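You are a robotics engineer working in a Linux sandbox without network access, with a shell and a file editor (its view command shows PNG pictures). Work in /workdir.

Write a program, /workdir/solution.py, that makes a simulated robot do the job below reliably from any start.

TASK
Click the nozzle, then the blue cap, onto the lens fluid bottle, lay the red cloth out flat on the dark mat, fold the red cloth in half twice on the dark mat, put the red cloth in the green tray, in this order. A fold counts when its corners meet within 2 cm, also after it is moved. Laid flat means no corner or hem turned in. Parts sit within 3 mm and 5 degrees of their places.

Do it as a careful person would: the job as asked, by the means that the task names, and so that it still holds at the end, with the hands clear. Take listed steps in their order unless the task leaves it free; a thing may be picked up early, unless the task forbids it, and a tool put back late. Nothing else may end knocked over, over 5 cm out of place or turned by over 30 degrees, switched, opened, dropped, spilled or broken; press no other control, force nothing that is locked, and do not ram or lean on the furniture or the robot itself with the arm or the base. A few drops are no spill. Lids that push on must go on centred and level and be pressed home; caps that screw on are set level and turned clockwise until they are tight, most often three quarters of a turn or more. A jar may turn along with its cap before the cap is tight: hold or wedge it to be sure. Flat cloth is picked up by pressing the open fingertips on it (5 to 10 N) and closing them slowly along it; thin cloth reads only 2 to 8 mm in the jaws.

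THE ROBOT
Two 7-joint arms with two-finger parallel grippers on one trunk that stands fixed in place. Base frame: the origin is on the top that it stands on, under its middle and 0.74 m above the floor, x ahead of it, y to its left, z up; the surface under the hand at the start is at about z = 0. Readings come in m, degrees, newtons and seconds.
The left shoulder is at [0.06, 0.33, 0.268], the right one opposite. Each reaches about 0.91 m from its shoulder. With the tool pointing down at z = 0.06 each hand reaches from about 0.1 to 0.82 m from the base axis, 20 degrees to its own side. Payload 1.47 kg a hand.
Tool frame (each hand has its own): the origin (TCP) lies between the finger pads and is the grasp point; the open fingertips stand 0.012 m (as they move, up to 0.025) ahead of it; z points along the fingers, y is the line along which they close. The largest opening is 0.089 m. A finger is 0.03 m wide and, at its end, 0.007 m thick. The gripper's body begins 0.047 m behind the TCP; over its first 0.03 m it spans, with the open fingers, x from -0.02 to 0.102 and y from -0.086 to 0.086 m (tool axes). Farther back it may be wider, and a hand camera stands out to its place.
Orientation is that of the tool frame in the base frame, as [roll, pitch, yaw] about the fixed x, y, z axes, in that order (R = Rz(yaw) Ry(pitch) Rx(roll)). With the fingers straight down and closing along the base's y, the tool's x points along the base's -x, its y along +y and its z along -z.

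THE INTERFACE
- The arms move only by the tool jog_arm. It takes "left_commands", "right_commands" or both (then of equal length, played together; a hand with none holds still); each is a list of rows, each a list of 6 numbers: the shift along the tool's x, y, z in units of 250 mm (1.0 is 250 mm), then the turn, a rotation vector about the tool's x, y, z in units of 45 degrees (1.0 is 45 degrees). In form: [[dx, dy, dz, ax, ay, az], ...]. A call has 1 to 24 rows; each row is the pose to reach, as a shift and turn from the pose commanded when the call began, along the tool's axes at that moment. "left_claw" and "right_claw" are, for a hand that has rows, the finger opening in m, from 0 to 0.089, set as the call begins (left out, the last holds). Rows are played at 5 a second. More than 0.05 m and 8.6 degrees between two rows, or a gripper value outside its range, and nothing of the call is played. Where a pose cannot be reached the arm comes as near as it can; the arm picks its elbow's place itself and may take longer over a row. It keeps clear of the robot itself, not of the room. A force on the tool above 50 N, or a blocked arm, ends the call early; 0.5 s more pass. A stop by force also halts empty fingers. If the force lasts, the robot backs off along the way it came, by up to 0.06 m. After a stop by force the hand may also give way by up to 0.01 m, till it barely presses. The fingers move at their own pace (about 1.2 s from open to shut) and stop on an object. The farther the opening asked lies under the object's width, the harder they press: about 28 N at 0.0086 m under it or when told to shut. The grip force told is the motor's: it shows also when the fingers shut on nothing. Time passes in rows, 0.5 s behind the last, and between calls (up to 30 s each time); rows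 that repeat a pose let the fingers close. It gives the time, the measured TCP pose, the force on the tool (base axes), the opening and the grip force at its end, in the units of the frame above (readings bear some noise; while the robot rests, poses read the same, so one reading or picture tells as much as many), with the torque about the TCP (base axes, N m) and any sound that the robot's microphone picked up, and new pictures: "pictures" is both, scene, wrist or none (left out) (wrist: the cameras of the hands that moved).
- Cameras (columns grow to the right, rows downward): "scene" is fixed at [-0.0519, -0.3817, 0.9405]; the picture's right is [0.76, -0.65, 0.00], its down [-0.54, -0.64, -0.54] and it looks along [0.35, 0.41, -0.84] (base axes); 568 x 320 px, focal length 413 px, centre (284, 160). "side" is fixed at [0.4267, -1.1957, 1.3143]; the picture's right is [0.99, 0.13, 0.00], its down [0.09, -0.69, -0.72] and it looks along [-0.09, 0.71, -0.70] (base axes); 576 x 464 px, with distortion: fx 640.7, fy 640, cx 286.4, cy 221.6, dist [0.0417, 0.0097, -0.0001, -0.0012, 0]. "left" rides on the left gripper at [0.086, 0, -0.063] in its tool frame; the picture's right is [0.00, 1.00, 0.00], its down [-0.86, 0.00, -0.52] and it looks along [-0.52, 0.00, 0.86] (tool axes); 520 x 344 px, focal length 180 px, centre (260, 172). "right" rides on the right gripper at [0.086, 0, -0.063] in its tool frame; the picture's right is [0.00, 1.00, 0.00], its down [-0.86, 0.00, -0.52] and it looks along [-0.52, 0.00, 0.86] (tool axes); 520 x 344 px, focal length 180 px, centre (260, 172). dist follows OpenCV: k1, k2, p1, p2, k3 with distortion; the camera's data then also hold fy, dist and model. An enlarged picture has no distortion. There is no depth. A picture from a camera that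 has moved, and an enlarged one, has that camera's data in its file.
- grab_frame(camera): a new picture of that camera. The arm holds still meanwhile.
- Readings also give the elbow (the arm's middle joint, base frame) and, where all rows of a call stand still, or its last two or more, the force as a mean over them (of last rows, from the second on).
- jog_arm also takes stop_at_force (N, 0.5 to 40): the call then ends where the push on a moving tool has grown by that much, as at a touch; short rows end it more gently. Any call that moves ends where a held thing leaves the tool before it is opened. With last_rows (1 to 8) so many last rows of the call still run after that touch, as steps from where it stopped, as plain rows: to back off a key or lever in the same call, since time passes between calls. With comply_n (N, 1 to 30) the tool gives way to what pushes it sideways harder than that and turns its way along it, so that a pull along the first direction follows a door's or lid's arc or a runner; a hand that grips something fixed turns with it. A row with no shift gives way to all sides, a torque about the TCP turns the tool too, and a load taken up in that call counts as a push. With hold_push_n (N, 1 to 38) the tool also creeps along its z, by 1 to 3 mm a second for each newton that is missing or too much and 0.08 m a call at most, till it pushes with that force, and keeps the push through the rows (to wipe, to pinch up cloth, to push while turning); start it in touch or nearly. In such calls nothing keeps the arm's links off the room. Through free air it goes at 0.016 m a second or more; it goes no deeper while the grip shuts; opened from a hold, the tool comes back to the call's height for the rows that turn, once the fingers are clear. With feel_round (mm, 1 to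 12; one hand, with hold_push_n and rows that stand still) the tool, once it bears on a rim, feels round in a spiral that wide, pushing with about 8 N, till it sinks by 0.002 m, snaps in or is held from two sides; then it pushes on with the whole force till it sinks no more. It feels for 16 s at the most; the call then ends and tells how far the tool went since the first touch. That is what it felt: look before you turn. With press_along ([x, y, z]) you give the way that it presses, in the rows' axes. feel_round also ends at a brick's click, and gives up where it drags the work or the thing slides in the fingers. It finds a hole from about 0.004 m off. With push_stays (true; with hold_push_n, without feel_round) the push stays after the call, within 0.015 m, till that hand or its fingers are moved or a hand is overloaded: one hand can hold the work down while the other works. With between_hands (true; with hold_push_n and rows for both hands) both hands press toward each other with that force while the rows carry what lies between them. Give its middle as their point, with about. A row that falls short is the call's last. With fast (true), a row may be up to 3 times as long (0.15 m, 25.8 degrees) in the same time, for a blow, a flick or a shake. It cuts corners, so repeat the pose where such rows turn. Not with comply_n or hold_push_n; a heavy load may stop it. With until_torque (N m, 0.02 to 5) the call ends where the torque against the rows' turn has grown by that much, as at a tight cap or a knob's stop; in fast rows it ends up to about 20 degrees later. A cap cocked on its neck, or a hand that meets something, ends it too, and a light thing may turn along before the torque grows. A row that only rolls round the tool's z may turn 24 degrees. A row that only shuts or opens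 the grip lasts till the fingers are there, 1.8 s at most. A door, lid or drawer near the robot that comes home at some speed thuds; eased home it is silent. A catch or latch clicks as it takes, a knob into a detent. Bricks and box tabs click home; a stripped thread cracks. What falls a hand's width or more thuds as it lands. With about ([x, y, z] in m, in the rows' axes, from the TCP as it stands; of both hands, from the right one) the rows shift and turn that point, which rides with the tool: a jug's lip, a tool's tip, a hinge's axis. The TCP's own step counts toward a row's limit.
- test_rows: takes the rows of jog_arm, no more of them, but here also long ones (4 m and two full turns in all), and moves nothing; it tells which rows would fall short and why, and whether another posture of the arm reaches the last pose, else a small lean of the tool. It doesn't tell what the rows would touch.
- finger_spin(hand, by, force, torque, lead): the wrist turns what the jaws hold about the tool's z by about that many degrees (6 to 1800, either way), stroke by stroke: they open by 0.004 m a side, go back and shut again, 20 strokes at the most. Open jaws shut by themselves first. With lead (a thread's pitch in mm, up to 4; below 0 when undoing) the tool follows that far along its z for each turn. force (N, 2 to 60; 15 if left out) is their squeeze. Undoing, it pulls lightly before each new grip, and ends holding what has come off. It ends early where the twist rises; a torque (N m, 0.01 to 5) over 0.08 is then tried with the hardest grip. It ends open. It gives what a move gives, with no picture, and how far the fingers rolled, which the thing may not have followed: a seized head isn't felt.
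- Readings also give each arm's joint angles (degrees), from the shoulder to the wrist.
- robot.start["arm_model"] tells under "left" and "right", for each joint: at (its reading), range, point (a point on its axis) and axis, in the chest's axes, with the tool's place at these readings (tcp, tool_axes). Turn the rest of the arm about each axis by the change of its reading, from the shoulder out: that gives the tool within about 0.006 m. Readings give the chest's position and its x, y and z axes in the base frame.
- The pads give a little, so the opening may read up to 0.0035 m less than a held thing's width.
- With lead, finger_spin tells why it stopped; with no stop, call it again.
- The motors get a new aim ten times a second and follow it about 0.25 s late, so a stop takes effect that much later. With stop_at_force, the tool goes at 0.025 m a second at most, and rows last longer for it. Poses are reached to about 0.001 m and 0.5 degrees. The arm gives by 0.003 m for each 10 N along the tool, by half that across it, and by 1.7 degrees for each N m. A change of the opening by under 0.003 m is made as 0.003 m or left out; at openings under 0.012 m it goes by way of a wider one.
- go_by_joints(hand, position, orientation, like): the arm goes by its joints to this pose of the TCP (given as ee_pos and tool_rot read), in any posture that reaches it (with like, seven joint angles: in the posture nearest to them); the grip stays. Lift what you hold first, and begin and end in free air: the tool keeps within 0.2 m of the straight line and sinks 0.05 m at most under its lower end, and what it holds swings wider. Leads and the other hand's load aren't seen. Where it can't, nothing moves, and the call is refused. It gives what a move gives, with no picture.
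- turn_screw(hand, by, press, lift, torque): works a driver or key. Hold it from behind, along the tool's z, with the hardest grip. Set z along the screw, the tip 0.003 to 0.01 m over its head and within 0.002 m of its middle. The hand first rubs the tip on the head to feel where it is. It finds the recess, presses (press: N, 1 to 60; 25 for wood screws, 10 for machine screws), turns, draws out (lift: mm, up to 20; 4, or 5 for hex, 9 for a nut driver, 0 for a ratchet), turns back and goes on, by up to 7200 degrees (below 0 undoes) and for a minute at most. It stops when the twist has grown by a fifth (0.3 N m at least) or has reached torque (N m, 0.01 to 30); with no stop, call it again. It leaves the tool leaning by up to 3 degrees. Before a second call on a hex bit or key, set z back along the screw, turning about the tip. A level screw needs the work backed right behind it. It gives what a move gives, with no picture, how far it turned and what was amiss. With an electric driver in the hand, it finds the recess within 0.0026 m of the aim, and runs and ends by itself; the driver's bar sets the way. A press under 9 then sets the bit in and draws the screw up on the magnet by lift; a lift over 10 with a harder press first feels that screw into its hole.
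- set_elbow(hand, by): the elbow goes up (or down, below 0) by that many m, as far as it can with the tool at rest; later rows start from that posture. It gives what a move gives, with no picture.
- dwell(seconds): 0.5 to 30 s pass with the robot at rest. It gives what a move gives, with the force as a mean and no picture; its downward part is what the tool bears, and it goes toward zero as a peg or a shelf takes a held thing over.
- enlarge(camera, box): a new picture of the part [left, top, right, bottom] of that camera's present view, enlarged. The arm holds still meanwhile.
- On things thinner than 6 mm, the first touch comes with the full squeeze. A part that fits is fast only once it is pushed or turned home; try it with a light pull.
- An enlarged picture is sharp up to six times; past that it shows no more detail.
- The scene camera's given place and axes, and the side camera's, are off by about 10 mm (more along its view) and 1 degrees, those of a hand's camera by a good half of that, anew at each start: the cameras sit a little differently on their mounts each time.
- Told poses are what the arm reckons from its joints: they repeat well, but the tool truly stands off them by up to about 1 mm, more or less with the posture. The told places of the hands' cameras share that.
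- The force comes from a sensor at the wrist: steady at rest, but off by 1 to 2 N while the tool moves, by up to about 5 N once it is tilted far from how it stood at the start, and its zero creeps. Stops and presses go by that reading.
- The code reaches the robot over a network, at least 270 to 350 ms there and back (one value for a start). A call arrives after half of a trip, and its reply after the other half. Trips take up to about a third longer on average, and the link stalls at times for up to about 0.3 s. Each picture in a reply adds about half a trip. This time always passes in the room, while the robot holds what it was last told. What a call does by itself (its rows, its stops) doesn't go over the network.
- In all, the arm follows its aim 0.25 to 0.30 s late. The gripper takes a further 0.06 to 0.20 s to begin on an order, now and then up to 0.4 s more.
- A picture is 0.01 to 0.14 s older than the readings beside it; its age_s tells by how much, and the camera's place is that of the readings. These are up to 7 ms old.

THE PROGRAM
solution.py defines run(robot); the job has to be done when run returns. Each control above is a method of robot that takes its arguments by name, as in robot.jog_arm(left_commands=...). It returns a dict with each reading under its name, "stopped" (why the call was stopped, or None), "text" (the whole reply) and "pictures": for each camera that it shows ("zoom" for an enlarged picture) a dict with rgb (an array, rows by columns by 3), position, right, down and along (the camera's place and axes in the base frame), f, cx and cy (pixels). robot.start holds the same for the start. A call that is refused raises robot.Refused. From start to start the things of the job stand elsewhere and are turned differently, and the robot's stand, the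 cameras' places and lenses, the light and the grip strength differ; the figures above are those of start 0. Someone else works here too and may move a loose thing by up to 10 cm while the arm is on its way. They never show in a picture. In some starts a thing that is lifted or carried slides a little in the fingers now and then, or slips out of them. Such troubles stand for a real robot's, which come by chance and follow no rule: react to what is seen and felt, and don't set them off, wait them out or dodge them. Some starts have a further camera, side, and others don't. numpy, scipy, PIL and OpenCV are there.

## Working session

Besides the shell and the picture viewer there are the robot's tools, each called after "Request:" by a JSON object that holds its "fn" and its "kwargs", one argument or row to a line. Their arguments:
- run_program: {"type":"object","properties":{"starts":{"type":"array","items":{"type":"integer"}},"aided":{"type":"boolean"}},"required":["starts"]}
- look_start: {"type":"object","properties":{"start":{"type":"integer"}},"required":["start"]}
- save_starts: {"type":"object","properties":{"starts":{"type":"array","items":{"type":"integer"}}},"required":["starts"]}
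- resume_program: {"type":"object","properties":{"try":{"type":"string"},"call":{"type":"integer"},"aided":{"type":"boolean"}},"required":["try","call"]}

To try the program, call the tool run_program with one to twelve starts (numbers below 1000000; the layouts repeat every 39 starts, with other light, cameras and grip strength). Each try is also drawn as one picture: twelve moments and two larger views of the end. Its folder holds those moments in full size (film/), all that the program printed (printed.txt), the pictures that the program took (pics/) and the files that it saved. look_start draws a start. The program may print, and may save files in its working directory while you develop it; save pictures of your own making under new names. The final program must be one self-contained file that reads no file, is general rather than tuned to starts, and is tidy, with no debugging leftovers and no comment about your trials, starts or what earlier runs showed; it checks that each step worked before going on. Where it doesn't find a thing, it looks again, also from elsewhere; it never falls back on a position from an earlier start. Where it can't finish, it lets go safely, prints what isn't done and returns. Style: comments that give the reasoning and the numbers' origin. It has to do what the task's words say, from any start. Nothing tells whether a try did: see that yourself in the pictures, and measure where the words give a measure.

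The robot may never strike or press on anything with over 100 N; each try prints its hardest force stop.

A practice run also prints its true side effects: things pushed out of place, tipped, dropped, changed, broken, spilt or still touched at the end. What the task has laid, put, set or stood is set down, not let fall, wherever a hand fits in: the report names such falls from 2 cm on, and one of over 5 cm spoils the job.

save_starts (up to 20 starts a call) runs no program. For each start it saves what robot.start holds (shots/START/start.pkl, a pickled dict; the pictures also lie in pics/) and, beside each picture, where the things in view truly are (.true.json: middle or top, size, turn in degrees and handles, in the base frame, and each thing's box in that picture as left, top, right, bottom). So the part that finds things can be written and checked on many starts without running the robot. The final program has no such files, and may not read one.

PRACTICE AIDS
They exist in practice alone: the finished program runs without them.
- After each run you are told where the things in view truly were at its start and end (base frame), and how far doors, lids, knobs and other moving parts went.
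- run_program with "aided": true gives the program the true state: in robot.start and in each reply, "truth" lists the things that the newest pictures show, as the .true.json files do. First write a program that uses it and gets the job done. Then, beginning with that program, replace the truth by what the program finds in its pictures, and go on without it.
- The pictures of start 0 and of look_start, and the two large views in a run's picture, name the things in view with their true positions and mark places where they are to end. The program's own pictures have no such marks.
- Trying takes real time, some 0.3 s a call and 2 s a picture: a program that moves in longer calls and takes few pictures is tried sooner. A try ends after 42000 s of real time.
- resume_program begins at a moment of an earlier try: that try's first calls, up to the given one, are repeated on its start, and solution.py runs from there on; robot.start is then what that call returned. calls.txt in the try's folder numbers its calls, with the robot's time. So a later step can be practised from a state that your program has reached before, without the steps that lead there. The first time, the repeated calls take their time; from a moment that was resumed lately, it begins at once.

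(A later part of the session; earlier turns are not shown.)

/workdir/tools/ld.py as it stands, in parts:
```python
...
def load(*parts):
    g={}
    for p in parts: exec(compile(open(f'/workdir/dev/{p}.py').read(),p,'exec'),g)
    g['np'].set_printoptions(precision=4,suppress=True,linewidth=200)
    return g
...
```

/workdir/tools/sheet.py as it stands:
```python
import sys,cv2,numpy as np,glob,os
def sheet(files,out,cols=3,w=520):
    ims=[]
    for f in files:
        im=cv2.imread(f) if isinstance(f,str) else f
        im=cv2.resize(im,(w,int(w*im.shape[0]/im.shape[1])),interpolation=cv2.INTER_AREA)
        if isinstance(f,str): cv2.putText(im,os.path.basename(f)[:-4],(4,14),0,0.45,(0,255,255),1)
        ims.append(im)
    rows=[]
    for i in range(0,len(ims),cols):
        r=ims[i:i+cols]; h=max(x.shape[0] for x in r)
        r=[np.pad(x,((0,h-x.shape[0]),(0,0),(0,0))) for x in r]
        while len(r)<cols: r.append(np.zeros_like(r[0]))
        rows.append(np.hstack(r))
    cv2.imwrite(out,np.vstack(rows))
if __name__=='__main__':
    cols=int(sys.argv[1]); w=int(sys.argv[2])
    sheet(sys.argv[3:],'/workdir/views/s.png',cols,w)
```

```bash
cd /workdir && python3 tools/sheet.py 4 480 runs/034_start4/pics/000_{scene,side,left,right}.png runs/034_start4/pics/0{04,06,09}_right.png runs/034_start4/pics/0{13,15,18}_left.png runs/034_start4/pics/022_right.png runs/034_start12/pics/006_right.png runs/034_start{0,16,19,22}/pics/006_right.png; python3 - <<'E'
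import json,glob,numpy as np
for s in range(39):
    T={}
    for f in glob.glob(f'shots/{s}/pics/*.true.json'):
        for q in json.load(open(f))['things']: T.setdefault(q['name'],q)
    g=lambda n:np.array(T[n].get('centre') or T[n]['top'])[:2]
    B,N,C,M,Tr,K=[g(n) for n in ('lens fluid bottle','white dropper nozzle','blue dropper cap','dark mat','green tray','red cloth')]
    d=lambda a,b:round(1000*np.linalg.norm(a-b))
    S=np.array([.06,-.33]);L=np.array([.06,.33])
    print(s,'B',B,'N',N,'C',C,'M',M,'BN',d(B,N),'BC',d(B,C),'NC',d(N,C),'rR',d(B,S),d(N,S),d(C,S),'pole',d(B,0),d(N,0),d(C,0))
E
```

```text
0 B [ 0.31  -0.103] N [ 0.166 -0.038] C [ 0.131 -0.139] M [0.405 0.23 ] BN 158 BC 183 NC 107 rR 338 311 204 pole 327 170 191
1 B [ 0.261 -0.082] N [0.107 0.08 ] C [ 0.266 -0.152] M [0.355 0.23 ] BN 224 BC 70 NC 281 rR 319 413 272 pole 274 134 306
2 B [ 0.338 -0.168] N [ 0.229 -0.148] C [ 0.201 -0.196] M [0.405 0.13 ] BN 111 BC 140 NC 56 rR 322 248 195 pole 377 273 281
3 B [ 0.364 -0.093] N [ 0.146 -0.059] C [ 0.216 -0.139] M [0.405 0.18 ] BN 221 BC 155 NC 106 rR 385 284 247 pole 376 157 257
4 B [ 0.334 -0.086] N [ 0.213 -0.155] C [ 0.15  -0.017] M [0.405 0.18 ] BN 139 BC 197 NC 152 rR 367 232 326 pole 345 263 151
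5 B [0.129 0.038] N [ 0.327 -0.136] C [ 0.128 -0.04 ] M [0.405 0.18 ] BN 264 BC 78 NC 221 rR 374 330 298 pole 134 354 134
6 B [ 0.087 -0.083] N [ 0.427 -0.238] C [ 0.332 -0.188] M [0.405 0.08 ] BN 374 BC 267 NC 107 rR 248 378 307 pole 120 489 382
7 B [ 0.282 -0.086] N [ 0.219 -0.109] C [ 0.157 -0.174] M [0.355 0.18 ] BN 67 BC 153 NC 90 rR 330 272 184 pole 295 245 234
8 B [ 0.139 -0.046] N [ 0.318 -0.096] C [ 0.101 -0.147] M [0.405 0.18 ] BN 186 BC 108 NC 223 rR 295 348 188 pole 146 332 178
9 B [ 0.299 -0.079] N [ 0.197 -0.188] C [ 0.156 -0.074] M [0.405 0.18 ] BN 149 BC 143 NC 121 rR 347 197 273 pole 309 272 173
10 B [ 0.244 -0.098] N [ 0.056 -0.167] C [ 0.172 -0.03 ] M [0.355 0.23 ] BN 200 BC 99 NC 180 rR 296 163 320 pole 263 176 175
11 B [ 0.405 -0.056] N [ 0.264 -0.058] C [ 0.316 -0.09 ] M [0.405 0.23 ] BN 141 BC 95 NC 61 rR 441 340 351 pole 409 270 329
12 B [ 0.277 -0.048] N [ 0.088 -0.145] C [ 0.262 -0.133] M [0.355 0.23 ] BN 212 BC 86 NC 174 rR 356 187 282 pole 281 170 294
13 B [ 0.074 -0.145] N [ 0.221 -0.095] C [ 0.138 -0.162] M [0.355 0.23 ] BN 155 BC 66 NC 107 rR 186 285 185 pole 163 241 213
14 B [ 0.359 -0.193] N [ 0.349 -0.125] C [ 0.094 -0.091] M [0.405 0.18 ] BN 69 BC 284 NC 257 rR 329 354 241 pole 408 371 131
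15 B [ 0.134 -0.22 ] N [ 0.225 -0.201] C [ 0.09  -0.108] M [0.355 0.13 ] BN 93 BC 120 NC 164 rR 133 209 224 pole 258 302 141
16 B [ 0.319 -0.033] N [0.147 0.013] C [ 0.145 -0.074] M [0.405 0.23 ] BN 178 BC 179 NC 87 rR 394 354 270 pole 321 148 163
17 B [ 0.287 -0.046] N [ 0.144 -0.125] C [ 0.267 -0.127] M [0.355 0.23 ] BN 163 BC 83 NC 123 rR 364 222 290 pole 291 191 296
18 B [ 0.341 -0.112] N [ 0.18  -0.125] C [ 0.226 -0.144] M [0.405 0.18 ] BN 162 BC 119 NC 50 rR 356 238 249 pole 359 219 268
19 B [ 0.21  -0.084] N [ 0.317 -0.089] C [ 0.065 -0.077] M [0.405 0.18 ] BN 107 BC 145 NC 252 rR 288 352 253 pole 226 329 101
20 B [ 0.197 -0.103] N [0.064 0.121] C [ 0.327 -0.097] M [0.355 0.23 ] BN 261 BC 130 NC 342 rR 265 451 354 pole 222 137 341
21 B [ 0.028 -0.099] N [ 0.317 -0.109] C [ 0.2  -0.09] M [0.405 0.18 ] BN 289 BC 172 NC 119 rR 233 339 278 pole 103 335 219
22 B [ 0.323 -0.135] N [ 0.348 -0.072] C [ 0.226 -0.105] M [0.405 0.23 ] BN 68 BC 102 NC 126 rR 327 387 280 pole 350 355 249
23 B [ 0.256 -0.204] N [ 0.064 -0.095] C [ 0.098 -0.164] M [0.405 0.08 ] BN 221 BC 163 NC 77 rR 233 235 170 pole 327 115 191
24 B [ 0.247 -0.057] N [ 0.322 -0.168] C [ 0.092 -0.081] M [0.355 0.23 ] BN 134 BC 157 NC 246 rR 331 308 251 pole 253 363 123
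25 B [ 0.306 -0.036] N [0.059 0.089] C [ 0.316 -0.115] M [0.355 0.23 ] BN 277 BC 80 NC 328 rR 383 419 334 pole 308 107 336
26 B [ 0.131 -0.023] N [ 0.32 -0.08] C [ 0.187 -0.176] M [0.405 0.18 ] BN 197 BC 163 NC 164 rR 315 361 200 pole 133 330 257
27 B [ 0.23 -0.03] N [ 0.295 -0.141] C [0.124 0.036] M [0.355 0.23 ] BN 129 BC 125 NC 246 rR 345 302 372 pole 232 327 129
28 B [ 0.222 -0.048] N [ 0.257 -0.113] C [ 0.113 -0.085] M [0.355 0.23 ] BN 74 BC 115 NC 147 rR 325 293 251 pole 227 281 141
29 B [ 0.087 -0.147] N [ 0.325 -0.24 ] C [ 0.072 -0.045] M [0.405 0.08 ] BN 256 BC 103 NC 319 rR 185 280 285 pole 171 404 85
30 B [ 0.123 -0.231] N [ 0.243 -0.155] C [ 0.093 -0.019] M [0.405 0.13 ] BN 142 BC 214 NC 202 rR 117 253 313 pole 262 288 95
31 B [0.098 0.026] N [ 0.296 -0.107] C [ 0.172 -0.053] M [0.405 0.18 ] BN 239 BC 108 NC 135 rR 358 325 299 pole 101 315 180
32 B [ 0.325 -0.105] N [ 0.085 -0.093] C [ 0.314 -0.189] M [0.405 0.18 ] BN 240 BC 85 NC 248 rR 348 238 291 pole 342 126 366
33 B [ 0.121 -0.115] N [ 0.272 -0.083] C [ 0.169 -0.054] M [0.405 0.18 ] BN 154 BC 78 NC 107 rR 223 326 297 pole 167 284 177
34 B [ 0.283 -0.112] N [0.097 0.067] C [ 0.157 -0.095] M [0.355 0.23 ] BN 258 BC 127 NC 173 rR 312 399 254 pole 304 118 184
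35 B [ 0.37  -0.113] N [ 0.28  -0.042] C [ 0.242 -0.115] M [0.405 0.23 ] BN 115 BC 128 NC 82 rR 378 362 282 pole 387 283 268
36 B [ 0.385 -0.124] N [ 0.111 -0.026] C [ 0.329 -0.202] M [0.405 0.18 ] BN 291 BC 96 NC 280 rR 385 308 298 pole 404 114 386
37 B [ 0.319 -0.064] N [ 0.175 -0.124] C [0.09  0.076] M [0.405 0.23 ] BN 156 BC 268 NC 217 rR 371 236 407 pole 325 214 118
38 B [ 0.168 -0.115] N [ 0.365 -0.062] C [ 0.271 -0.108] M [0.405 0.23 ] BN 204 BC 103 NC 105 rR 241 406 306 pole 204 370 292
```

View /workdir/views/s.png

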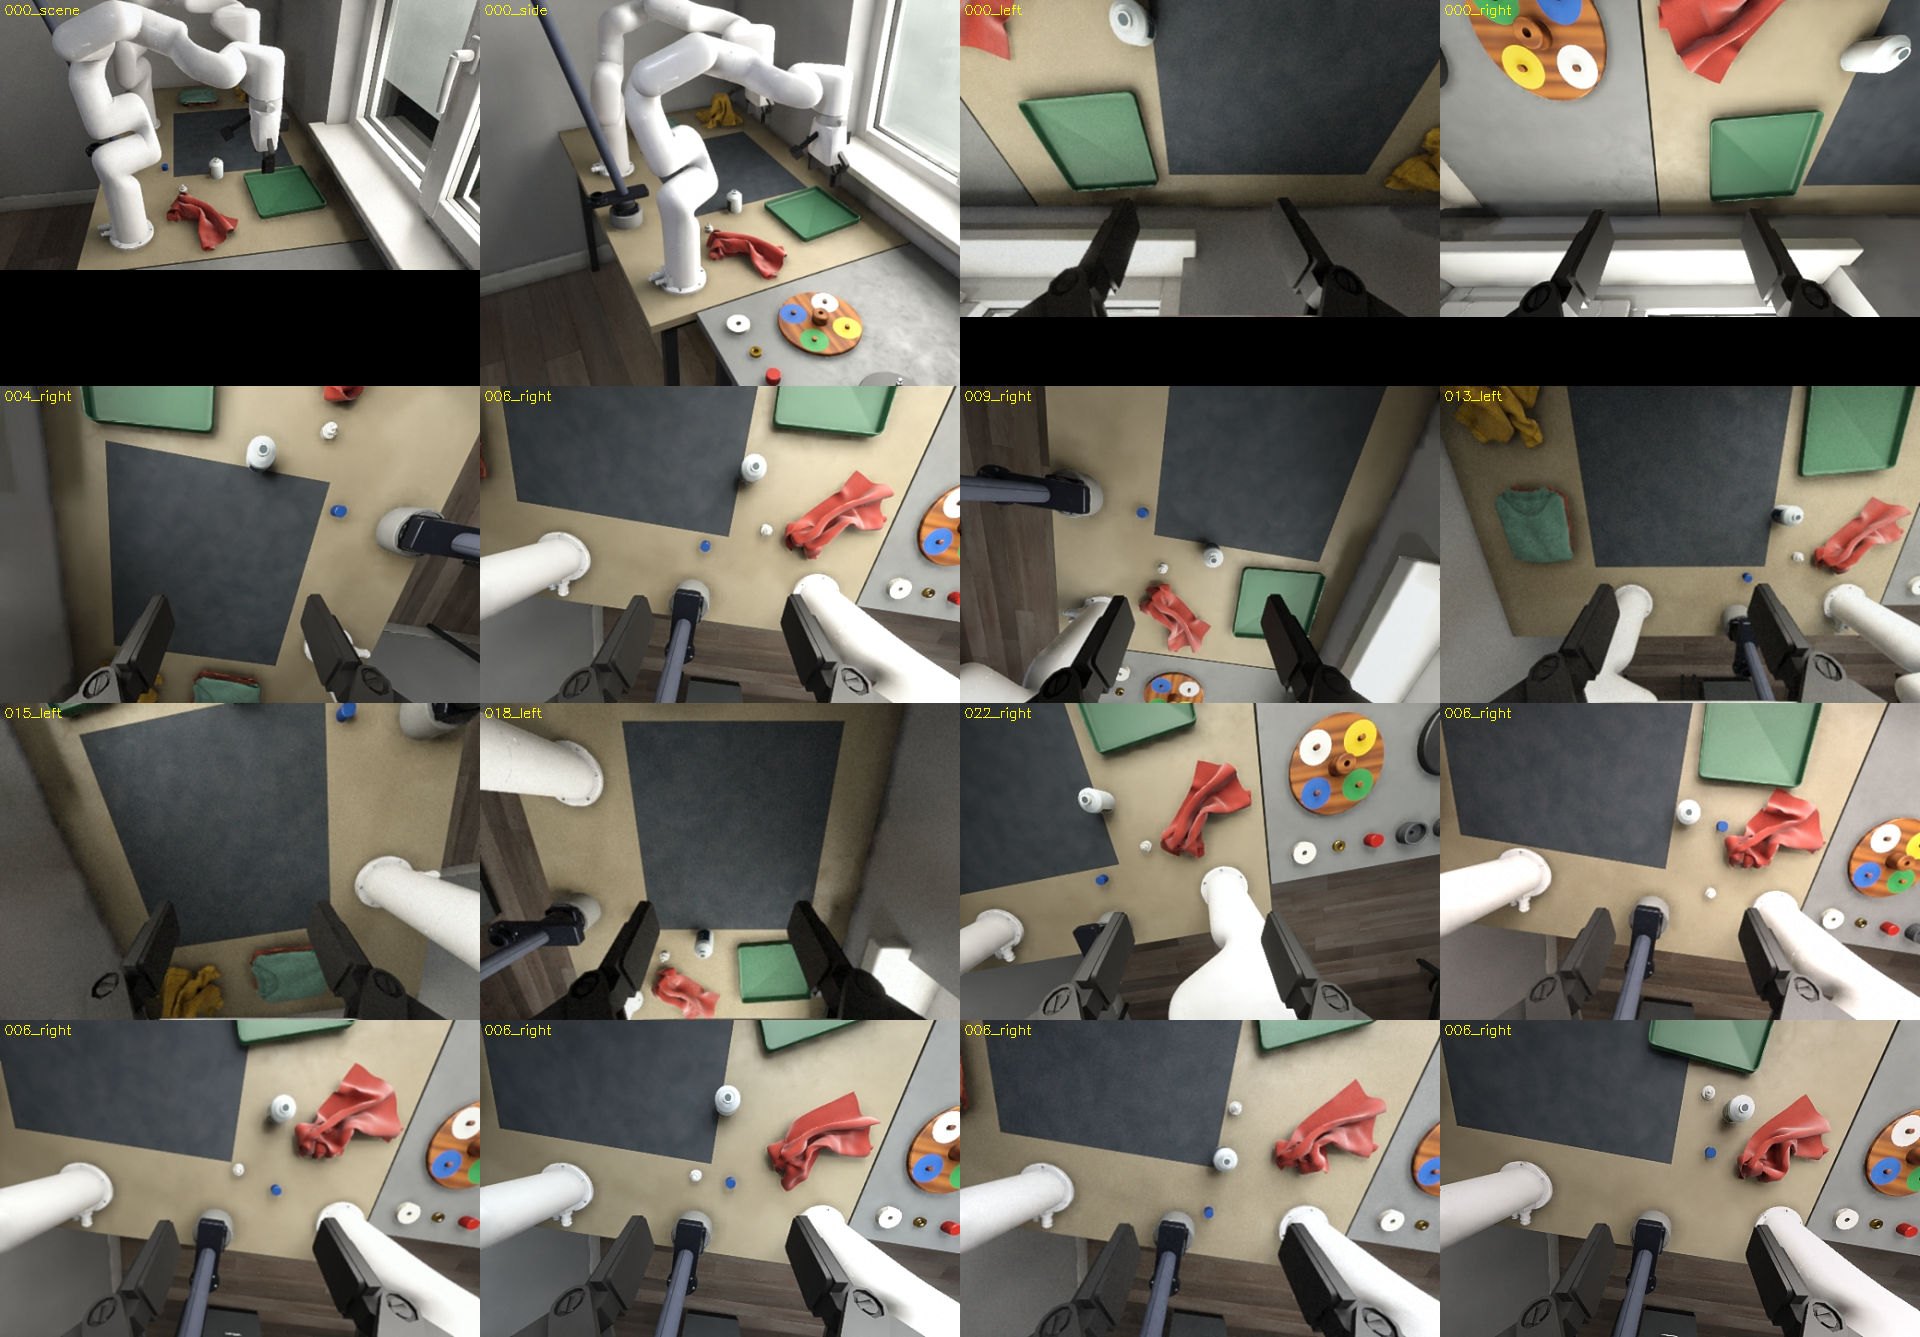

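```bash
cd /workdir && ls runs | grep ^009 | tr '\n' ' '; d=$(ls -d runs/009_* | head -2 | tr '\n' ' '); for x in $d; do ls $x/v_*; done; python3 tools/sheet.py 4 480 $(for x in $d; do ls -tr $x/v_*; done); x=$(ls -d runs/009_* | head -1); cut -c1-260 $x/log.txt | sed -n 1,50p
```

```text
009_start11 009_start16 009_start19 009_start24 009_start3 009_start35 009_start38 009_start4 runs/009_start11/v_blue_held.png
runs/009_start11/v_blue_over.png
runs/009_start11/v_blue_pushed.png
runs/009_start11/v_blue_z_after.png
runs/009_start11/v_whit_held.png
runs/009_start11/v_whit_over.png
runs/009_start11/v_whit_pushed.png
runs/009_start11/v_whit_z_after.png
runs/009_start16/v_blue_held.png
runs/009_start16/v_blue_over.png
runs/009_start16/v_blue_pushed.png
runs/009_start16/v_blue_z_after.png
runs/009_start16/v_whit_held.png
runs/009_start16/v_whit_over.png
runs/009_start16/v_whit_pushed.png
runs/009_start16/v_whit_z_after.png
/workdir/runs/009_start11
  #1 jog_arm t3.5 real2 {'fast': True} | l n14 [0.2501, 0.5, 0.2997] F[-0.1, 0.2, -0.1] w0.089 g0.2 | r n14 [0.2997, -0.3302, 0.3] F[-0.2, 0.4, -0.1] w0.089 g0.0 
  #2 jog_arm t5.8 real3 {'fast': True} | r n7 [0.1937, -0.1118, 0.3365] F[0.0, 0.6, -0.3] w0.089 g0.0 
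start [('lens ', [0.405, -0.056, 0.037], 0), ('white', [0.264, -0.058, 0.014], 0), ('blue ', [0.316, -0.09, 0.01], 0)]
OFFSET 0.002
  #4 jog_arm t12.1 real6 {'right_claw': 0.05} | r n24 [0.2643, -0.0576, 0.1396] F[-0.5, 0.3, 0.3] w0.0499 g0.1 
  #5 jog_arm t14.4 real8 {} | r n7 [0.2643, -0.0585, 0.0272] F[0.1, 0.3, 0.0] w0.0499 g0.0 
  #6 jog_arm t16.3 real9 {'right_claw': 0.0} | r n1 [0.2643, -0.0585, 0.0273] F[0.0, 0.2, 0.1] w0.0259 g27.7 
  #8 jog_arm t22.8 real15 {} | r n24 [0.3925, -0.0582, 0.1402] F[-0.3, 0.3, 0.0] w0.0259 g28.0 
  #9 jog_arm t24.4 real17 {} | r n4 [0.4049, -0.058, 0.1127] F[-0.2, 0.2, 0.0] w0.0259 g27.7 
over [('lens ', [0.405, -0.056, 0.037], 0), ('white', [0.405, -0.058, 0.1], 0), ('blue ', [0.316, -0.09, 0.01], 0)]
  #13 jog_arm t28.2 real21 {'stop_at_force': 3} | r n14 [0.4058, -0.0569, 0.1003] F[-0.3, 0.1, 0.2] w0.0259 g28.2 stopped in row 7 (right hand): the force on the tool changed by as much as was asked; the commanded pose now lies on the row's line, as far along 
touch [('lens ', [0.405, -0.056, 0.037], 0), ('white', [0.406, -0.057, 0.087], 0), ('blue ', [0.316, -0.09, 0.01], 0)]
  #15 jog_arm t30.5 real24 {'hold_push_n': 8} | r n4 [0.4067, -0.057, 0.1003] F[-1.8, -0.2, 7.0] w0.0259 g28.1 
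  #16 jog_arm t32.2 real26 {'hold_push_n': 15} | r n4 [0.4072, -0.0566, 0.0995] F[-3.0, -2.2, 15.3] w0.0259 g28.0 
  #17 jog_arm t33.9 real28 {'hold_push_n': 25} | r n4 [0.4081, -0.055, 0.0962] F[-6.5, -3.6, 24.1] w0.0259 g28.2 
  #18 jog_arm t35.6 real30 {'hold_push_n': 36} | r n4 [0.4097, -0.0544, 0.0908] F[-8.0, -5.6, 36.9] w0.0259 g27.7 heard: snap
pushed [('lens ', [0.409, -0.054, 0.037], 1), ('white', [0.41, -0.054, 0.08], 1), ('blue ', [0.316, -0.09, 0.01], 0)]
  #22 jog_arm t39.5 real35 {'right_claw': 0.06} | r n1 [0.4102, -0.0542, 0.0909] F[0.2, 0.4, -0.2] w0.0595 g0.0 
  #23 jog_arm t41.4 real36 {} | r n5 [0.4064, -0.0575, 0.1404] F[-0.2, 0.2, 0.0] w0.0595 g0.1 
after [('lens ', [0.41, -0.054, 0.037], 0), ('white', [0.41, -0.054, 0.08], 1), ('blue ', [0.316, -0.09, 0.01], 0)]
  #27 jog_arm t48.7 real41 {'right_claw': 0.05} | r n24 [0.3157, -0.0913, 0.1231] F[-0.3, 0.2, -0.2] w0.0496 g0.1 
  #28 jog_arm t49.8 real41 {} | r n1 [0.3125, -0.0934, 0.1219] F[0.1, 0.2, -0.2] w0.0496 g0.1 
  #29 jog_arm t52.6 real43 {} | r n7 [0.3103, -0.0932, 0.0224] F[-12.6, -8.3, 37.7] w0.0515 g12.3 
  #30 jog_arm t55.9 real45 {'right_claw': 0.0} | r n1 [0.3137, -0.0909, 0.0251] F[-9.6, -7.9, 41.9] w0.0237 g27.8 
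  #32 jog_arm t62.1 real51 {} | r n24 [0.3882, -0.0661, 0.1203] F[0.0, 0.5, -0.1] w0.0237 g28.0 
  #33 jog_arm t64.4 real53 {} | r n7 [0.409, -0.0577, 0.1198] F[-2.1, -1.1, 10.2] w0.0237 g27.8 
over [('lens ', [0.41, -0.054, 0.037], 1), ('white', [0.411, -0.054, 0.08], 1), ('blue ', [0.406, -0.058, 0.104], 0)]
  #37 jog_arm t67.7 real58 {'stop_at_force': 3} | r n15 [0.4068, -0.0594, 0.1099] F[0.5, 0.2, 0.8] w0.0237 g27.4 stopped in row 3 (right hand): the force on the tool changed by as much as was asked; the commanded pose now lies on the row's line, as far along a
touch [('lens ', [0.407, -0.057, 0.037], 0), ('white', [0.407, -0.057, 0.08], 0), ('blue ', [0.403, -0.06, 0.095], 0)]
  #39 jog_arm t69.9 real60 {'hold_push_n': 8} | r n4 [0.4077, -0.0582, 0.11] F[-1.4, -1.0, 8.4] w0.0237 g27.5 
  #40 jog_arm t71.7 real62 {'hold_push_n': 15} | r n4 [0.409, -0.0573, 0.11] F[-2.2, -1.3, 15.1] w0.0237 g28.4 
  #41 jog_arm t73.4 real65 {'hold_push_n': 25} | r n4 [0.4101, -0.0563, 0.1031] F[-2.7, -3.4, 24.2] w0.023 g28.2 
  #42 jog_arm t75.1 real68 {'hold_push_n': 36} | r n4 [0.4109, -0.0557, 0.1025] F[-6.1, -5.4, 35.3] w0.023 g27.9 
pushed [('lens ', [0.408, -0.056, 0.037], 0), ('white', [0.408, -0.056, 0.08], 0), ('blue ', [0.407, -0.056, 0.089], 7)]
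  #46 jog_arm t79.2 real74 {'right_claw': 0.06} | r n1 [0.4114, -0.0548, 0.1036] F[-0.1, 0.3, 0.0] w0.0595 g0.0 
  #47 jog_arm t80.9 real75 {} | r n4 [0.4066, -0.0588, 0.1398] F[0.1, 0.2, 0.0] w0.0595 g0.1 
after [('lens ', [0.408, -0.056, 0.037], 0), ('white', [0.408, -0.056, 0.08], 0), ('blue ', [0.408, -0.056, 0.089], 0)]
```

View /workdir/views/s.png

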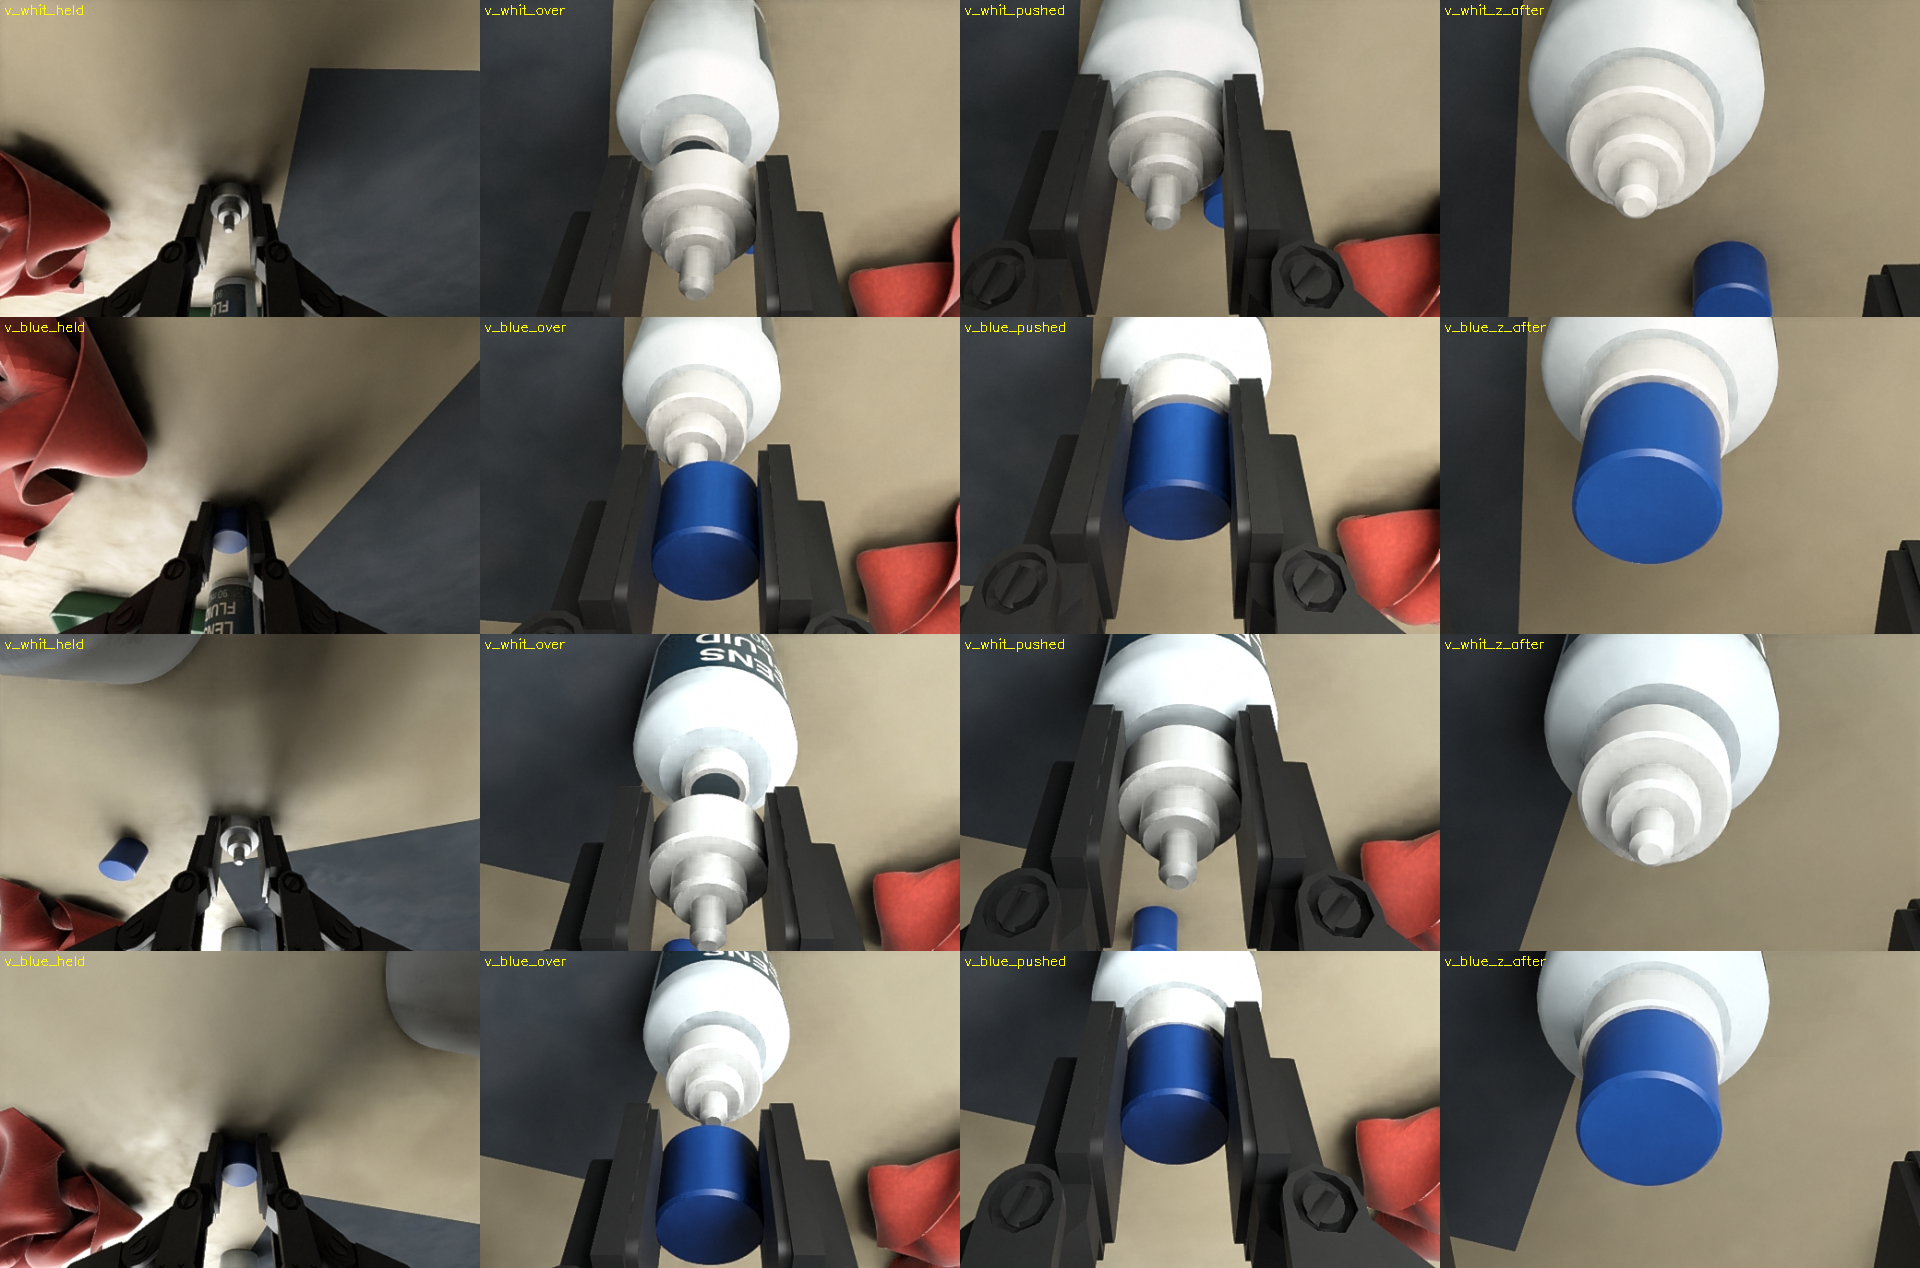

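```bash
cd /workdir && ls runs | awk -F_ '{print $1}' | uniq -c | tr '\n' ' '; grep -l "left the tool" runs/00*/log.txt runs/00*/printed.txt 2>/dev/null; for f in $(grep -l "left the tool" runs/00*/log.txt); do echo $f; grep -A4 -B1 "left the tool" $f | cut -c1-250; done | head -60; echo; grep -c "left the tool" runs/0[123]*/log.txt | grep -v ":0" | tr '\n' ' '; ls runs/009_start35
```

```text
      1 003       1 004       1 005       6 006       8 007       8 008       8 009       8 010      12 011      10 012       1 013       1 014       1 015       1 016       1 017       1 018       1 019       1 020       1 021      12 022      12 023       1 024       1 025       1 026       1 027       1 028       1 029       1 030       1 031       1 032      12 033      12 034 runs/004_start0/printed.txt

runs/010_start0/log.txt:1 runs/011_start16/log.txt:1 runs/011_start19/log.txt:1 runs/011_start2/log.txt:1 runs/011_start30/log.txt:1 runs/011_start4/log.txt:1 runs/011_start9/log.txt:1 runs/015_start2/log.txt:1 runs/016_start2/log.txt:2 runs/018_start2/log.txt:2 runs/022_start1/log.txt:1 runs/022_start13/log.txt:1 runs/022_start19/log.txt:1 runs/022_start2/log.txt:5 runs/022_start26/log.txt:1 runs/025_start157/log.txt:1 runs/029_start157/log.txt:1 runs/033_start11/log.txt:2 runs/033_start16/log.txt:5 runs/034_start0/log.txt:1 runs/034_start11/log.txt:2 runs/034_start14/log.txt:1 runs/034_start16/log.txt:1 runs/034_start26/log.txt:1 runs/034_start4/log.txt:1 calls.txt
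film
film.png
log.txt
pics
printed.txt
solution.py
v_blue_held.png
v_blue_over.png
v_blue_pushed.png
v_blue_z_after.png
v_whit_held.png
v_whit_over.png
v_whit_pushed.png
v_whit_z_after.png
```

```bash
cd /workdir && for d in runs/009_*; do echo $d $(grep OFFSET $d/log.txt); grep -E "^(over|touch|pushed|after)" $d/log.txt | sed "s/('lens ', //; s/('white', //; s/('blue ', //" | cut -c1-130 | awk 'NR==1||NR==4||NR==5||NR==8'; grep -E "hold_push" $d/log.txt | sed -E 's/.*hold_push_n.: ([0-9]+).*, (0\.[0-9]+)\] F.* (g[0-9.]+) ?(.*)/\1:\2 \4/' | tr '\n' ' '; echo; done
```

```text
runs/009_start11 OFFSET 0.002
over [[0.405, -0.056, 0.037], 0), [0.405, -0.058, 0.1], 0), [0.316, -0.09, 0.01], 0)]
after [[0.41, -0.054, 0.037], 0), [0.41, -0.054, 0.08], 1), [0.316, -0.09, 0.01], 0)]
over [[0.41, -0.054, 0.037], 1), [0.411, -0.054, 0.08], 1), [0.406, -0.058, 0.104], 0)]
after [[0.408, -0.056, 0.037], 0), [0.408, -0.056, 0.08], 0), [0.408, -0.056, 0.089], 0)]
8:0.1003  15:0.0995  25:0.0962  36:0.0908 heard: snap 8:0.11  15:0.11  25:0.1031  36:0.1025  
runs/009_start16 OFFSET 0.002
over [[0.319, -0.033, 0.037], 0), [0.318, -0.031, 0.104], 0), [0.145, -0.074, 0.01], 0)]
after [[0.322, -0.029, 0.037], 0), [0.322, -0.028, 0.086], 3), [0.145, -0.074, 0.01], 0)]
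over [[0.322, -0.029, 0.037], 0), [0.322, -0.028, 0.086], 3), [0.317, -0.029, 0.117], 0)]
after [[0.319, -0.025, 0.037], 0), [0.319, -0.025, 0.08], 0), [0.319, -0.025, 0.088], 0)]
8:0.0957  15:0.0956  25:0.0936  36:0.0907  8:0.1169 stops so far: 1, the hardest at 53 N 15:0.1156 stops so far: 1, the hardest at 53 N 25:0.1059 heard: snap / stops so far: 1, the hardest at 53 N 36:0.1032 heard: snap / stops so far: 1, the hardest at 53 N 
runs/009_start19 OFFSET 0.002
over [[0.21, -0.084, 0.037], 0), [0.212, -0.083, 0.1], 0), [0.065, -0.077, 0.01], 0)]
after [[0.215, -0.08, 0.037], 0), [0.215, -0.08, 0.08], 0), [0.065, -0.077, 0.01], 0)]
over [[0.215, -0.08, 0.037], 0), [0.215, -0.08, 0.08], 0), [0.215, -0.081, 0.117], 0)]
after [[0.216, -0.078, 0.037], 0), [0.217, -0.078, 0.08], 0), [0.217, -0.078, 0.088], 0)]
8:0.1  15:0.097  25:0.0922 heard: snap 36:0.0908  8:0.1046 stops so far: 1, the hardest at 50 N 15:0.1046 stops so far: 1, the hardest at 50 N 25:0.1035 heard: snap / stops so far: 1, the hardest at 50 N 36:0.1032 stops so far: 1, the hardest at 50 N 
runs/009_start24 OFFSET 0.001
over [[0.247, -0.057, 0.037], 0), [0.248, -0.056, 0.1], 0), [0.092, -0.081, 0.01], 0)]
after [[0.249, -0.053, 0.037], 0), [0.253, -0.051, 0.084], 17), [0.092, -0.081, 0.01], 0)]
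over [[0.249, -0.053, 0.037], 0), [0.253, -0.051, 0.084], 17), [0.246, -0.056, 0.116], 0)]
after [[0.245, -0.054, 0.037], 0), [0.246, -0.053, 0.081], 4), [0.247, -0.053, 0.09], 4)]
8:0.1007  15:0.0982  25:0.0938  36:0.0907  8:0.1228 stops so far: 1, the hardest at 50 N 15:0.1215 stops so far: 1, the hardest at 50 N 25:0.1071 stops so far: 1, the hardest at 50 N 36:0.1049 heard: snap, snap / stops so far: 1, the hardest at 50 N 
runs/009_start3 OFFSET 0
over [[0.364, -0.093, 0.037], 0), [0.364, -0.094, 0.1], 0), [0.216, -0.139, 0.01], 0)]
after [[0.37, -0.089, 0.037], 0), [0.37, -0.089, 0.08], 0), [0.216, -0.139, 0.01], 0)]
over [[0.37, -0.089, 0.037], 0), [0.37, -0.089, 0.08], 0), [0.375, -0.088, 0.117], 1)]
after [[0.377, -0.087, 0.037], 0), [0.377, -0.087, 0.08], 0), [0.377, -0.087, 0.089], 0)]
8:0.0998  15:0.099  25:0.0925 heard: snap 36:0.0909  8:0.1109 stops so far: 1, the hardest at 84 N 15:0.1108 stops so far: 1, the hardest at 84 N 25:0.1104 stops so far: 1, the hardest at 84 N 36:0.103 stops so far: 1, the hardest at 84 N 
runs/009_start35 OFFSET 0
over [[0.37, -0.113, 0.037], 0), [0.28, -0.101, 0.014], 0), [0.242, -0.115, 0.01], 0)]
after [[0.376, -0.098, 0.037], 0), [0.28, -0.101, 0.014], 0), [0.242, -0.115, 0.01], 0)]
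over [[0.376, -0.098, 0.037], 0), [0.28, -0.101, 0.014], 0), [0.37, -0.1, 0.116], 0)]
after [[0.381, -0.096, 0.037], 0), [0.28, -0.101, 0.014], 0), [0.331, -0.136, 0.012], 90)]
8:0.0982  15:0.0981  25:0.0976  36:0.0977  8:0.0985 stops so far: 1, the hardest at 59 N 15:0.0982 stops so far: 1, the hardest at 59 N 25:0.0928 stops so far: 1, the hardest at 59 N 36:0.0912 stops so far: 2, the hardest at 59 N / stopped in row 4 (right hand): the force on the tool passed its limit at 58 N (the readings are from after the stop); the commanded pose is now the measured one 
runs/009_start38 OFFSET 0.003
over [[0.168, -0.115, 0.037], 0), [0.169, -0.112, 0.1], 0), [0.271, -0.108, 0.01], 0)]
after [[0.172, -0.107, 0.037], 0), [0.172, -0.107, 0.08], 0), [0.271, -0.108, 0.01], 0)]
over [[0.172, -0.107, 0.037], 0), [0.172, -0.107, 0.08], 0), [0.173, -0.107, 0.116], 0)]
after [[0.175, -0.102, 0.037], 0), [0.175, -0.102, 0.08], 0), [0.175, -0.102, 0.089], 0)]
8:0.101  15:0.0997  25:0.0938  36:0.0906 heard: snap 8:0.1043 stops so far: 1, the hardest at 55 N 15:0.1042 stops so far: 1, the hardest at 55 N 25:0.1027 stops so far: 1, the hardest at 55 N 36:0.1021 heard: snap / stops so far: 1, the hardest at 55 N 
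runs/009_start4 OFFSET 0
over [[0.334, -0.086, 0.037], 0), [0.333, -0.086, 0.1], 0), [0.15, -0.017, 0.01], 0)]
after [[0.339, -0.083, 0.037], 0), [0.339, -0.083, 0.08], 1), [0.15, -0.017, 0.01], 0)]
over [[0.339, -0.083, 0.037], 0), [0.339, -0.082, 0.08], 1), [0.331, -0.086, 0.104], 0)]
after [[0.337, -0.083, 0.037], 0), [0.337, -0.083, 0.08], 0), [0.337, -0.082, 0.089], 0)]
8:0.0994  15:0.099  25:0.0921 heard: snap 36:0.0907  8:0.1193  15:0.1189  25:0.1111  36:0.1024  
```

```bash
cd /workdir && sed -n 5,14p runs/009_start16/log.txt | cut -c1-200; grep -B3 -A3 "left the tool" runs/004_start0/printed.txt | cut -c1-300; sed -n 2,12p runs/009_start35/log.txt | cut -c1-200; python3 tools/sheet.py 4 480 runs/009_start35/v_whit_held.png runs/009_start35/film/*.png; ls runs/009_start35/film; grep -h -B2 -A1 "left the tool" runs/034_start*/log.txt runs/033_start*/log.txt | grep -v "^--" | sed -E 's/J\[[^]]*\]//g; s/real[0-9]+//' | grep "left the tool" | cut -c1-210
```

```text
OFFSET 0.002
  #4 jog_arm t11.8 real6 {'right_claw': 0.05} | r n22 [0.147, 0.0133, 0.1397] F[0.1, -0.1, -0.1] w0.0499 g0.0 
  #5 jog_arm t14.1 real8 {} | r n7 [0.1472, 0.0131, 0.0264] F[0.1, 0.0, 0.1] w0.0499 g0.1 
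  #6 jog_arm t15.9 real9 {'right_claw': 0.0} | r n1 [0.1472, 0.0131, 0.0266] F[0.0, -0.1, 0.2] w0.0264 g27.3 
  #8 jog_arm t22.1 real16 {} | r n24 [0.3178, -0.0315, 0.1129] F[-0.2, -0.1, -0.2] w0.026 g27.8 
  #9 jog_arm t23.3 real17 {} | r n1 [0.3176, -0.0316, 0.1127] F[0.1, 0.0, -0.1] w0.026 g27.9 
over [('lens ', [0.319, -0.033, 0.037], 0), ('white', [0.318, -0.031, 0.104], 0), ('blue ', [0.145, -0.074, 0.01], 0)]
  #13 jog_arm t27.4 real22 {'stop_at_force': 3} | r n14 [0.3178, -0.0318, 0.0955] F[0.0, -0.1, 0.2] w0.026 g27.8 stopped in row 8 (right hand): the force on the tool changed by as much as was asked; t
touch [('lens ', [0.319, -0.033, 0.037], 0), ('white', [0.318, -0.032, 0.087], 0), ('blue ', [0.145, -0.074, 0.01], 0)]
  #15 jog_arm t29.6 real24 {'hold_push_n': 8} | r n4 [0.3191, -0.0306, 0.0957] F[-1.0, -2.1, 9.2] w0.026 g27.9 
above t 10.1 | l [0.3494, 0.2996, 0.2999] F[0.1, 0.1, 0.2] w0.0889 g0.1 | r [0.1659, -0.0387, 0.1496] F[-0.2, -0.4, -0.1] w0.05 g0.1 
at t 12.8 | l [0.3494, 0.2996, 0.2999] F[0.3, 0.2, 0.2] w0.0889 g0.1 | r [0.1658, -0.0384, 0.0258] F[-0.1, -0.1, 0.0] w0.05 g0.1 
shut t 15.3 | l [0.3494, 0.2996, 0.2999] F[0.4, 0.1, 0.2] w0.0889 g0.1 | r [0.1658, -0.0383, 0.0259] F[-0.1, -0.1, 0.3] w0.0266 g27.8 
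over t 18.7 | l [0.3494, 0.2996, 0.2999] F[0.3, 0.3, 0.3] w0.0889 g0.0 | r [0.2979, -0.098, 0.1499] F[0.1, -0.2, -0.2] w0.0 g20.2 stopped in row 11 (right hand): the held thing left the tool; the commanded pose is now the measured one
touch t 27.9 | l [0.3494, 0.2996, 0.2999] F[0.3, 0.2, 0.2] w0.0889 g0.0 | r [0.3066, -0.1016, 0.0981] F[0.0, -0.2, 0.2] w0.0 g20.8 stopped in row 5 (right hand): the force on the tool changed by as much as was asked; the commanded pose now lies on the row's line, as far along as the tool got
ut the tool's z of: [200.0, -200.0]
chest position: [0.0001, -0.0, 0.2678]
  #1 jog_arm t3.5 real2 {'fast': True} | l n14 [0.2498, 0.5001, 0.2998] F[0.1, 0.0, -0.1] w0.0888 g0.1 | r n14 [0.3001, -0.3306, 0.3002] F[-0.1, 0.2, 0.2] w0.0888 g0.1 
  #2 jog_arm t5.8 real3 {'fast': True} | r n7 [0.1935, -0.1113, 0.3364] F[0.1, 0.4, 0.2] w0.0888 g0.1 
start [('lens ', [0.37, -0.113, 0.037], 0), ('white', [0.28, -0.042, 0.014], 0), ('blue ', [0.242, -0.115, 0.01], 0)]
OFFSET 0
  #4 jog_arm t10.9 real6 {'right_claw': 0.05} | r n19 [0.2807, -0.0419, 0.1401] F[0.3, 0.0, -0.1] w0.05 g0.1 
  #5 jog_arm t13.2 real7 {} | r n7 [0.2801, -0.0426, 0.0267] F[-0.1, 0.2, -0.1] w0.05 g0.1 
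  #6 jog_arm t15.1 real8 {'right_claw': 0.0} | r n1 [0.28, -0.0427, 0.0265] F[-0.1, 0.1, 0.0] w0.0 g22.2 
  #8 jog_arm t21.2 real12 {} | r n24 [0.37, -0.1131, 0.1128] F[-0.5, 0.0, -0.3] w0.0 g22.4 
over [('lens ', [0.37, -0.113, 0.037], 0), ('white', [0.28, -0.101, 0.014], 0), ('blue ', [0.242, -0.115, 0.01], 0)]
  #12 jog_arm t24.8 real15 {'stop_at_force': 3} | r n14 [0.3703, -0.1126, 0.0984] F[0.1, -0.1, -0.2] w0.0 g22.1 stopped in row 7 (right hand): the force on the tool changed by as much as was asked; th
touch [('lens ', [0.37, -0.113, 0.037], 0), ('white', [0.28, -0.101, 0.014], 0), ('blue ', [0.242, -0.115, 0.01], 0)]
00_0s.png
01_6s.png
02_11s.png
03_21s.png
04_27s.png
05_32s.png
06_45s.png
07_55s.png
08_62s.png
09_68s.png
10_73s.png
11_76s.png
  #35 jog_arm t87.7  {} | l n22 [0.2521, 0.039, 0.3803] F[0.3, 0.2, -0.1] w0.0032 g27.8  | r n22 [0.3405, -0.0942, 0.3807] F[-0.1, -0.1, -0.3] w0.0 g22.7  stopped in row 15 (right hand): the held thing left the
  #87 jog_arm t195.8  {} | l n2 [0.3808, 0.3219, 0.0322] F[0.0, -0.3, 0.1] w0.0294 g0.2  | r n2 [0.389, 0.0596, 0.0296] F[-0.3, -0.2, -0.2] w0.0275 g0.0  stopped in row 2 (right hand): the held thing left the t
  #117 jog_arm t257.7  {} | l n2 [0.4501, 0.212, 0.0294] F[-0.1, -0.7, 0.0] w0.0301 g0.1  | r n2 [0.3666, 0.1526, 0.0278] F[-0.7, -0.1, 1.1] w0.0301 g0.7  stopped in row 2 (left hand): the held thing left the t
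  #101 jog_arm t216.5  {} | l n2 [0.3855, 0.3005, 0.0314] F[-0.2, 0.1, 0.3] w0.0272 g0.1  | r n2 [0.3936, 0.0387, 0.0301] F[-0.3, 0.3, 0.1] w0.0296 g0.1  stopped in row 2 (right hand): the held thing left the t
  #167 jog_arm t361.7  {} | l n2 [0.4892, 0.212, 0.0318] F[0.1, 0.5, -0.6] w0.0316 g0.0  | r n2 [0.3953, 0.1418, 0.0294] F[-0.1, -0.2, 0.1] w0.0316 g0.0  stopped in row 2 (left hand): the held thing left the to
  #161 jog_arm t345.8  {} | l n2 [0.4594, 0.1725, 0.032] F[0.0, -0.1, 0.0] w0.0312 g0.0  | r n2 [0.3624, 0.1099, 0.0306] F[-0.2, -0.3, -0.5] w0.0329 g0.2  stopped in row 2 (left hand): the held thing left the t
  #150 jog_arm t310.4  {} | l n2 [0.3924, 0.2705, 0.0292] F[-0.5, 0.0, 0.0] w0.0203 g0.1  | r n2 [0.4101, 0.0012, 0.0273] F[0.2, 0.1, 0.2] w0.0181 g0.0  stopped in row 2 (left hand): the held thing left the too
  #25 jog_arm t53.8  {} | r n3 [0.395, -0.241, 0.0442] F[0.0, 0.0, 0.0] w0.0 g17.7  stopped in row 3 (right hand): the held thing left the tool; the commanded pose is now the measured one
  #479 jog_arm t1021.2  {'hold_push_n': 6, 'left_claw': 0.0055, 'right_claw': 0.0055} | l n2 [0.3202, 0.3275, 0.0276] F[-0.9, -1.1, -0.2] w0.0029 g0.2  | r n2 [0.3077, 0.0638, 0.0269] F[-0.1, -0.6, 1.5] w0.0032
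  #66 jog_arm t154.7  {} | l n2 [0.4992, 0.3201, 0.0452] F[0.0, 0.5, -0.3] w0.0 g17.9  | r n2 [0.449, 0.0843, 0.0421] F[0.0, 0.0, -0.1] w0.0 g23.2  stopped in row 2 (left hand): the held thing left the tool; th
  #83 jog_arm t190.4  {} | l n2 [0.505, 0.3124, 0.0445] F[0.2, 0.3, -0.4] w0.0 g13.9  | r n2 [0.4572, 0.0817, 0.0431] F[0.0, 0.4, 0.0] w0.0 g22.6  stopped in row 2 (left hand): the held thing left the tool; the
  #100 jog_arm t227.7  {} | l n2 [0.5019, 0.3067, 0.0432] F[0.3, -0.3, -0.4] w0.0 g14.7  | r n2 [0.4646, 0.0817, 0.0422] F[0.1, -0.1, -0.1] w0.0 g22.8  stopped in row 2 (left hand): the held thing left the tool
  #151 jog_arm t333.6  {} | l n3 [0.536, 0.3132, 0.0426] F[-0.2, 0.4, -0.4] w0.0025 g27.9  | r n3 [0.4832, 0.082, 0.0428] F[-0.2, -0.1, -0.2] w0.0 g18.9  stopped in row 3 (right hand): the held thing left the t
  #240 jog_arm t524.8  {} | l n2 [0.3721, 0.2499, 0.0434] F[0.1, 0.2, -0.9] w0.0 g6.0  | r n2 [0.4659, 0.0072, 0.042] F[0.0, -0.2, -0.4] w0.0019 g28.5  stopped in row 2 (left hand): the held thing left the tool
```

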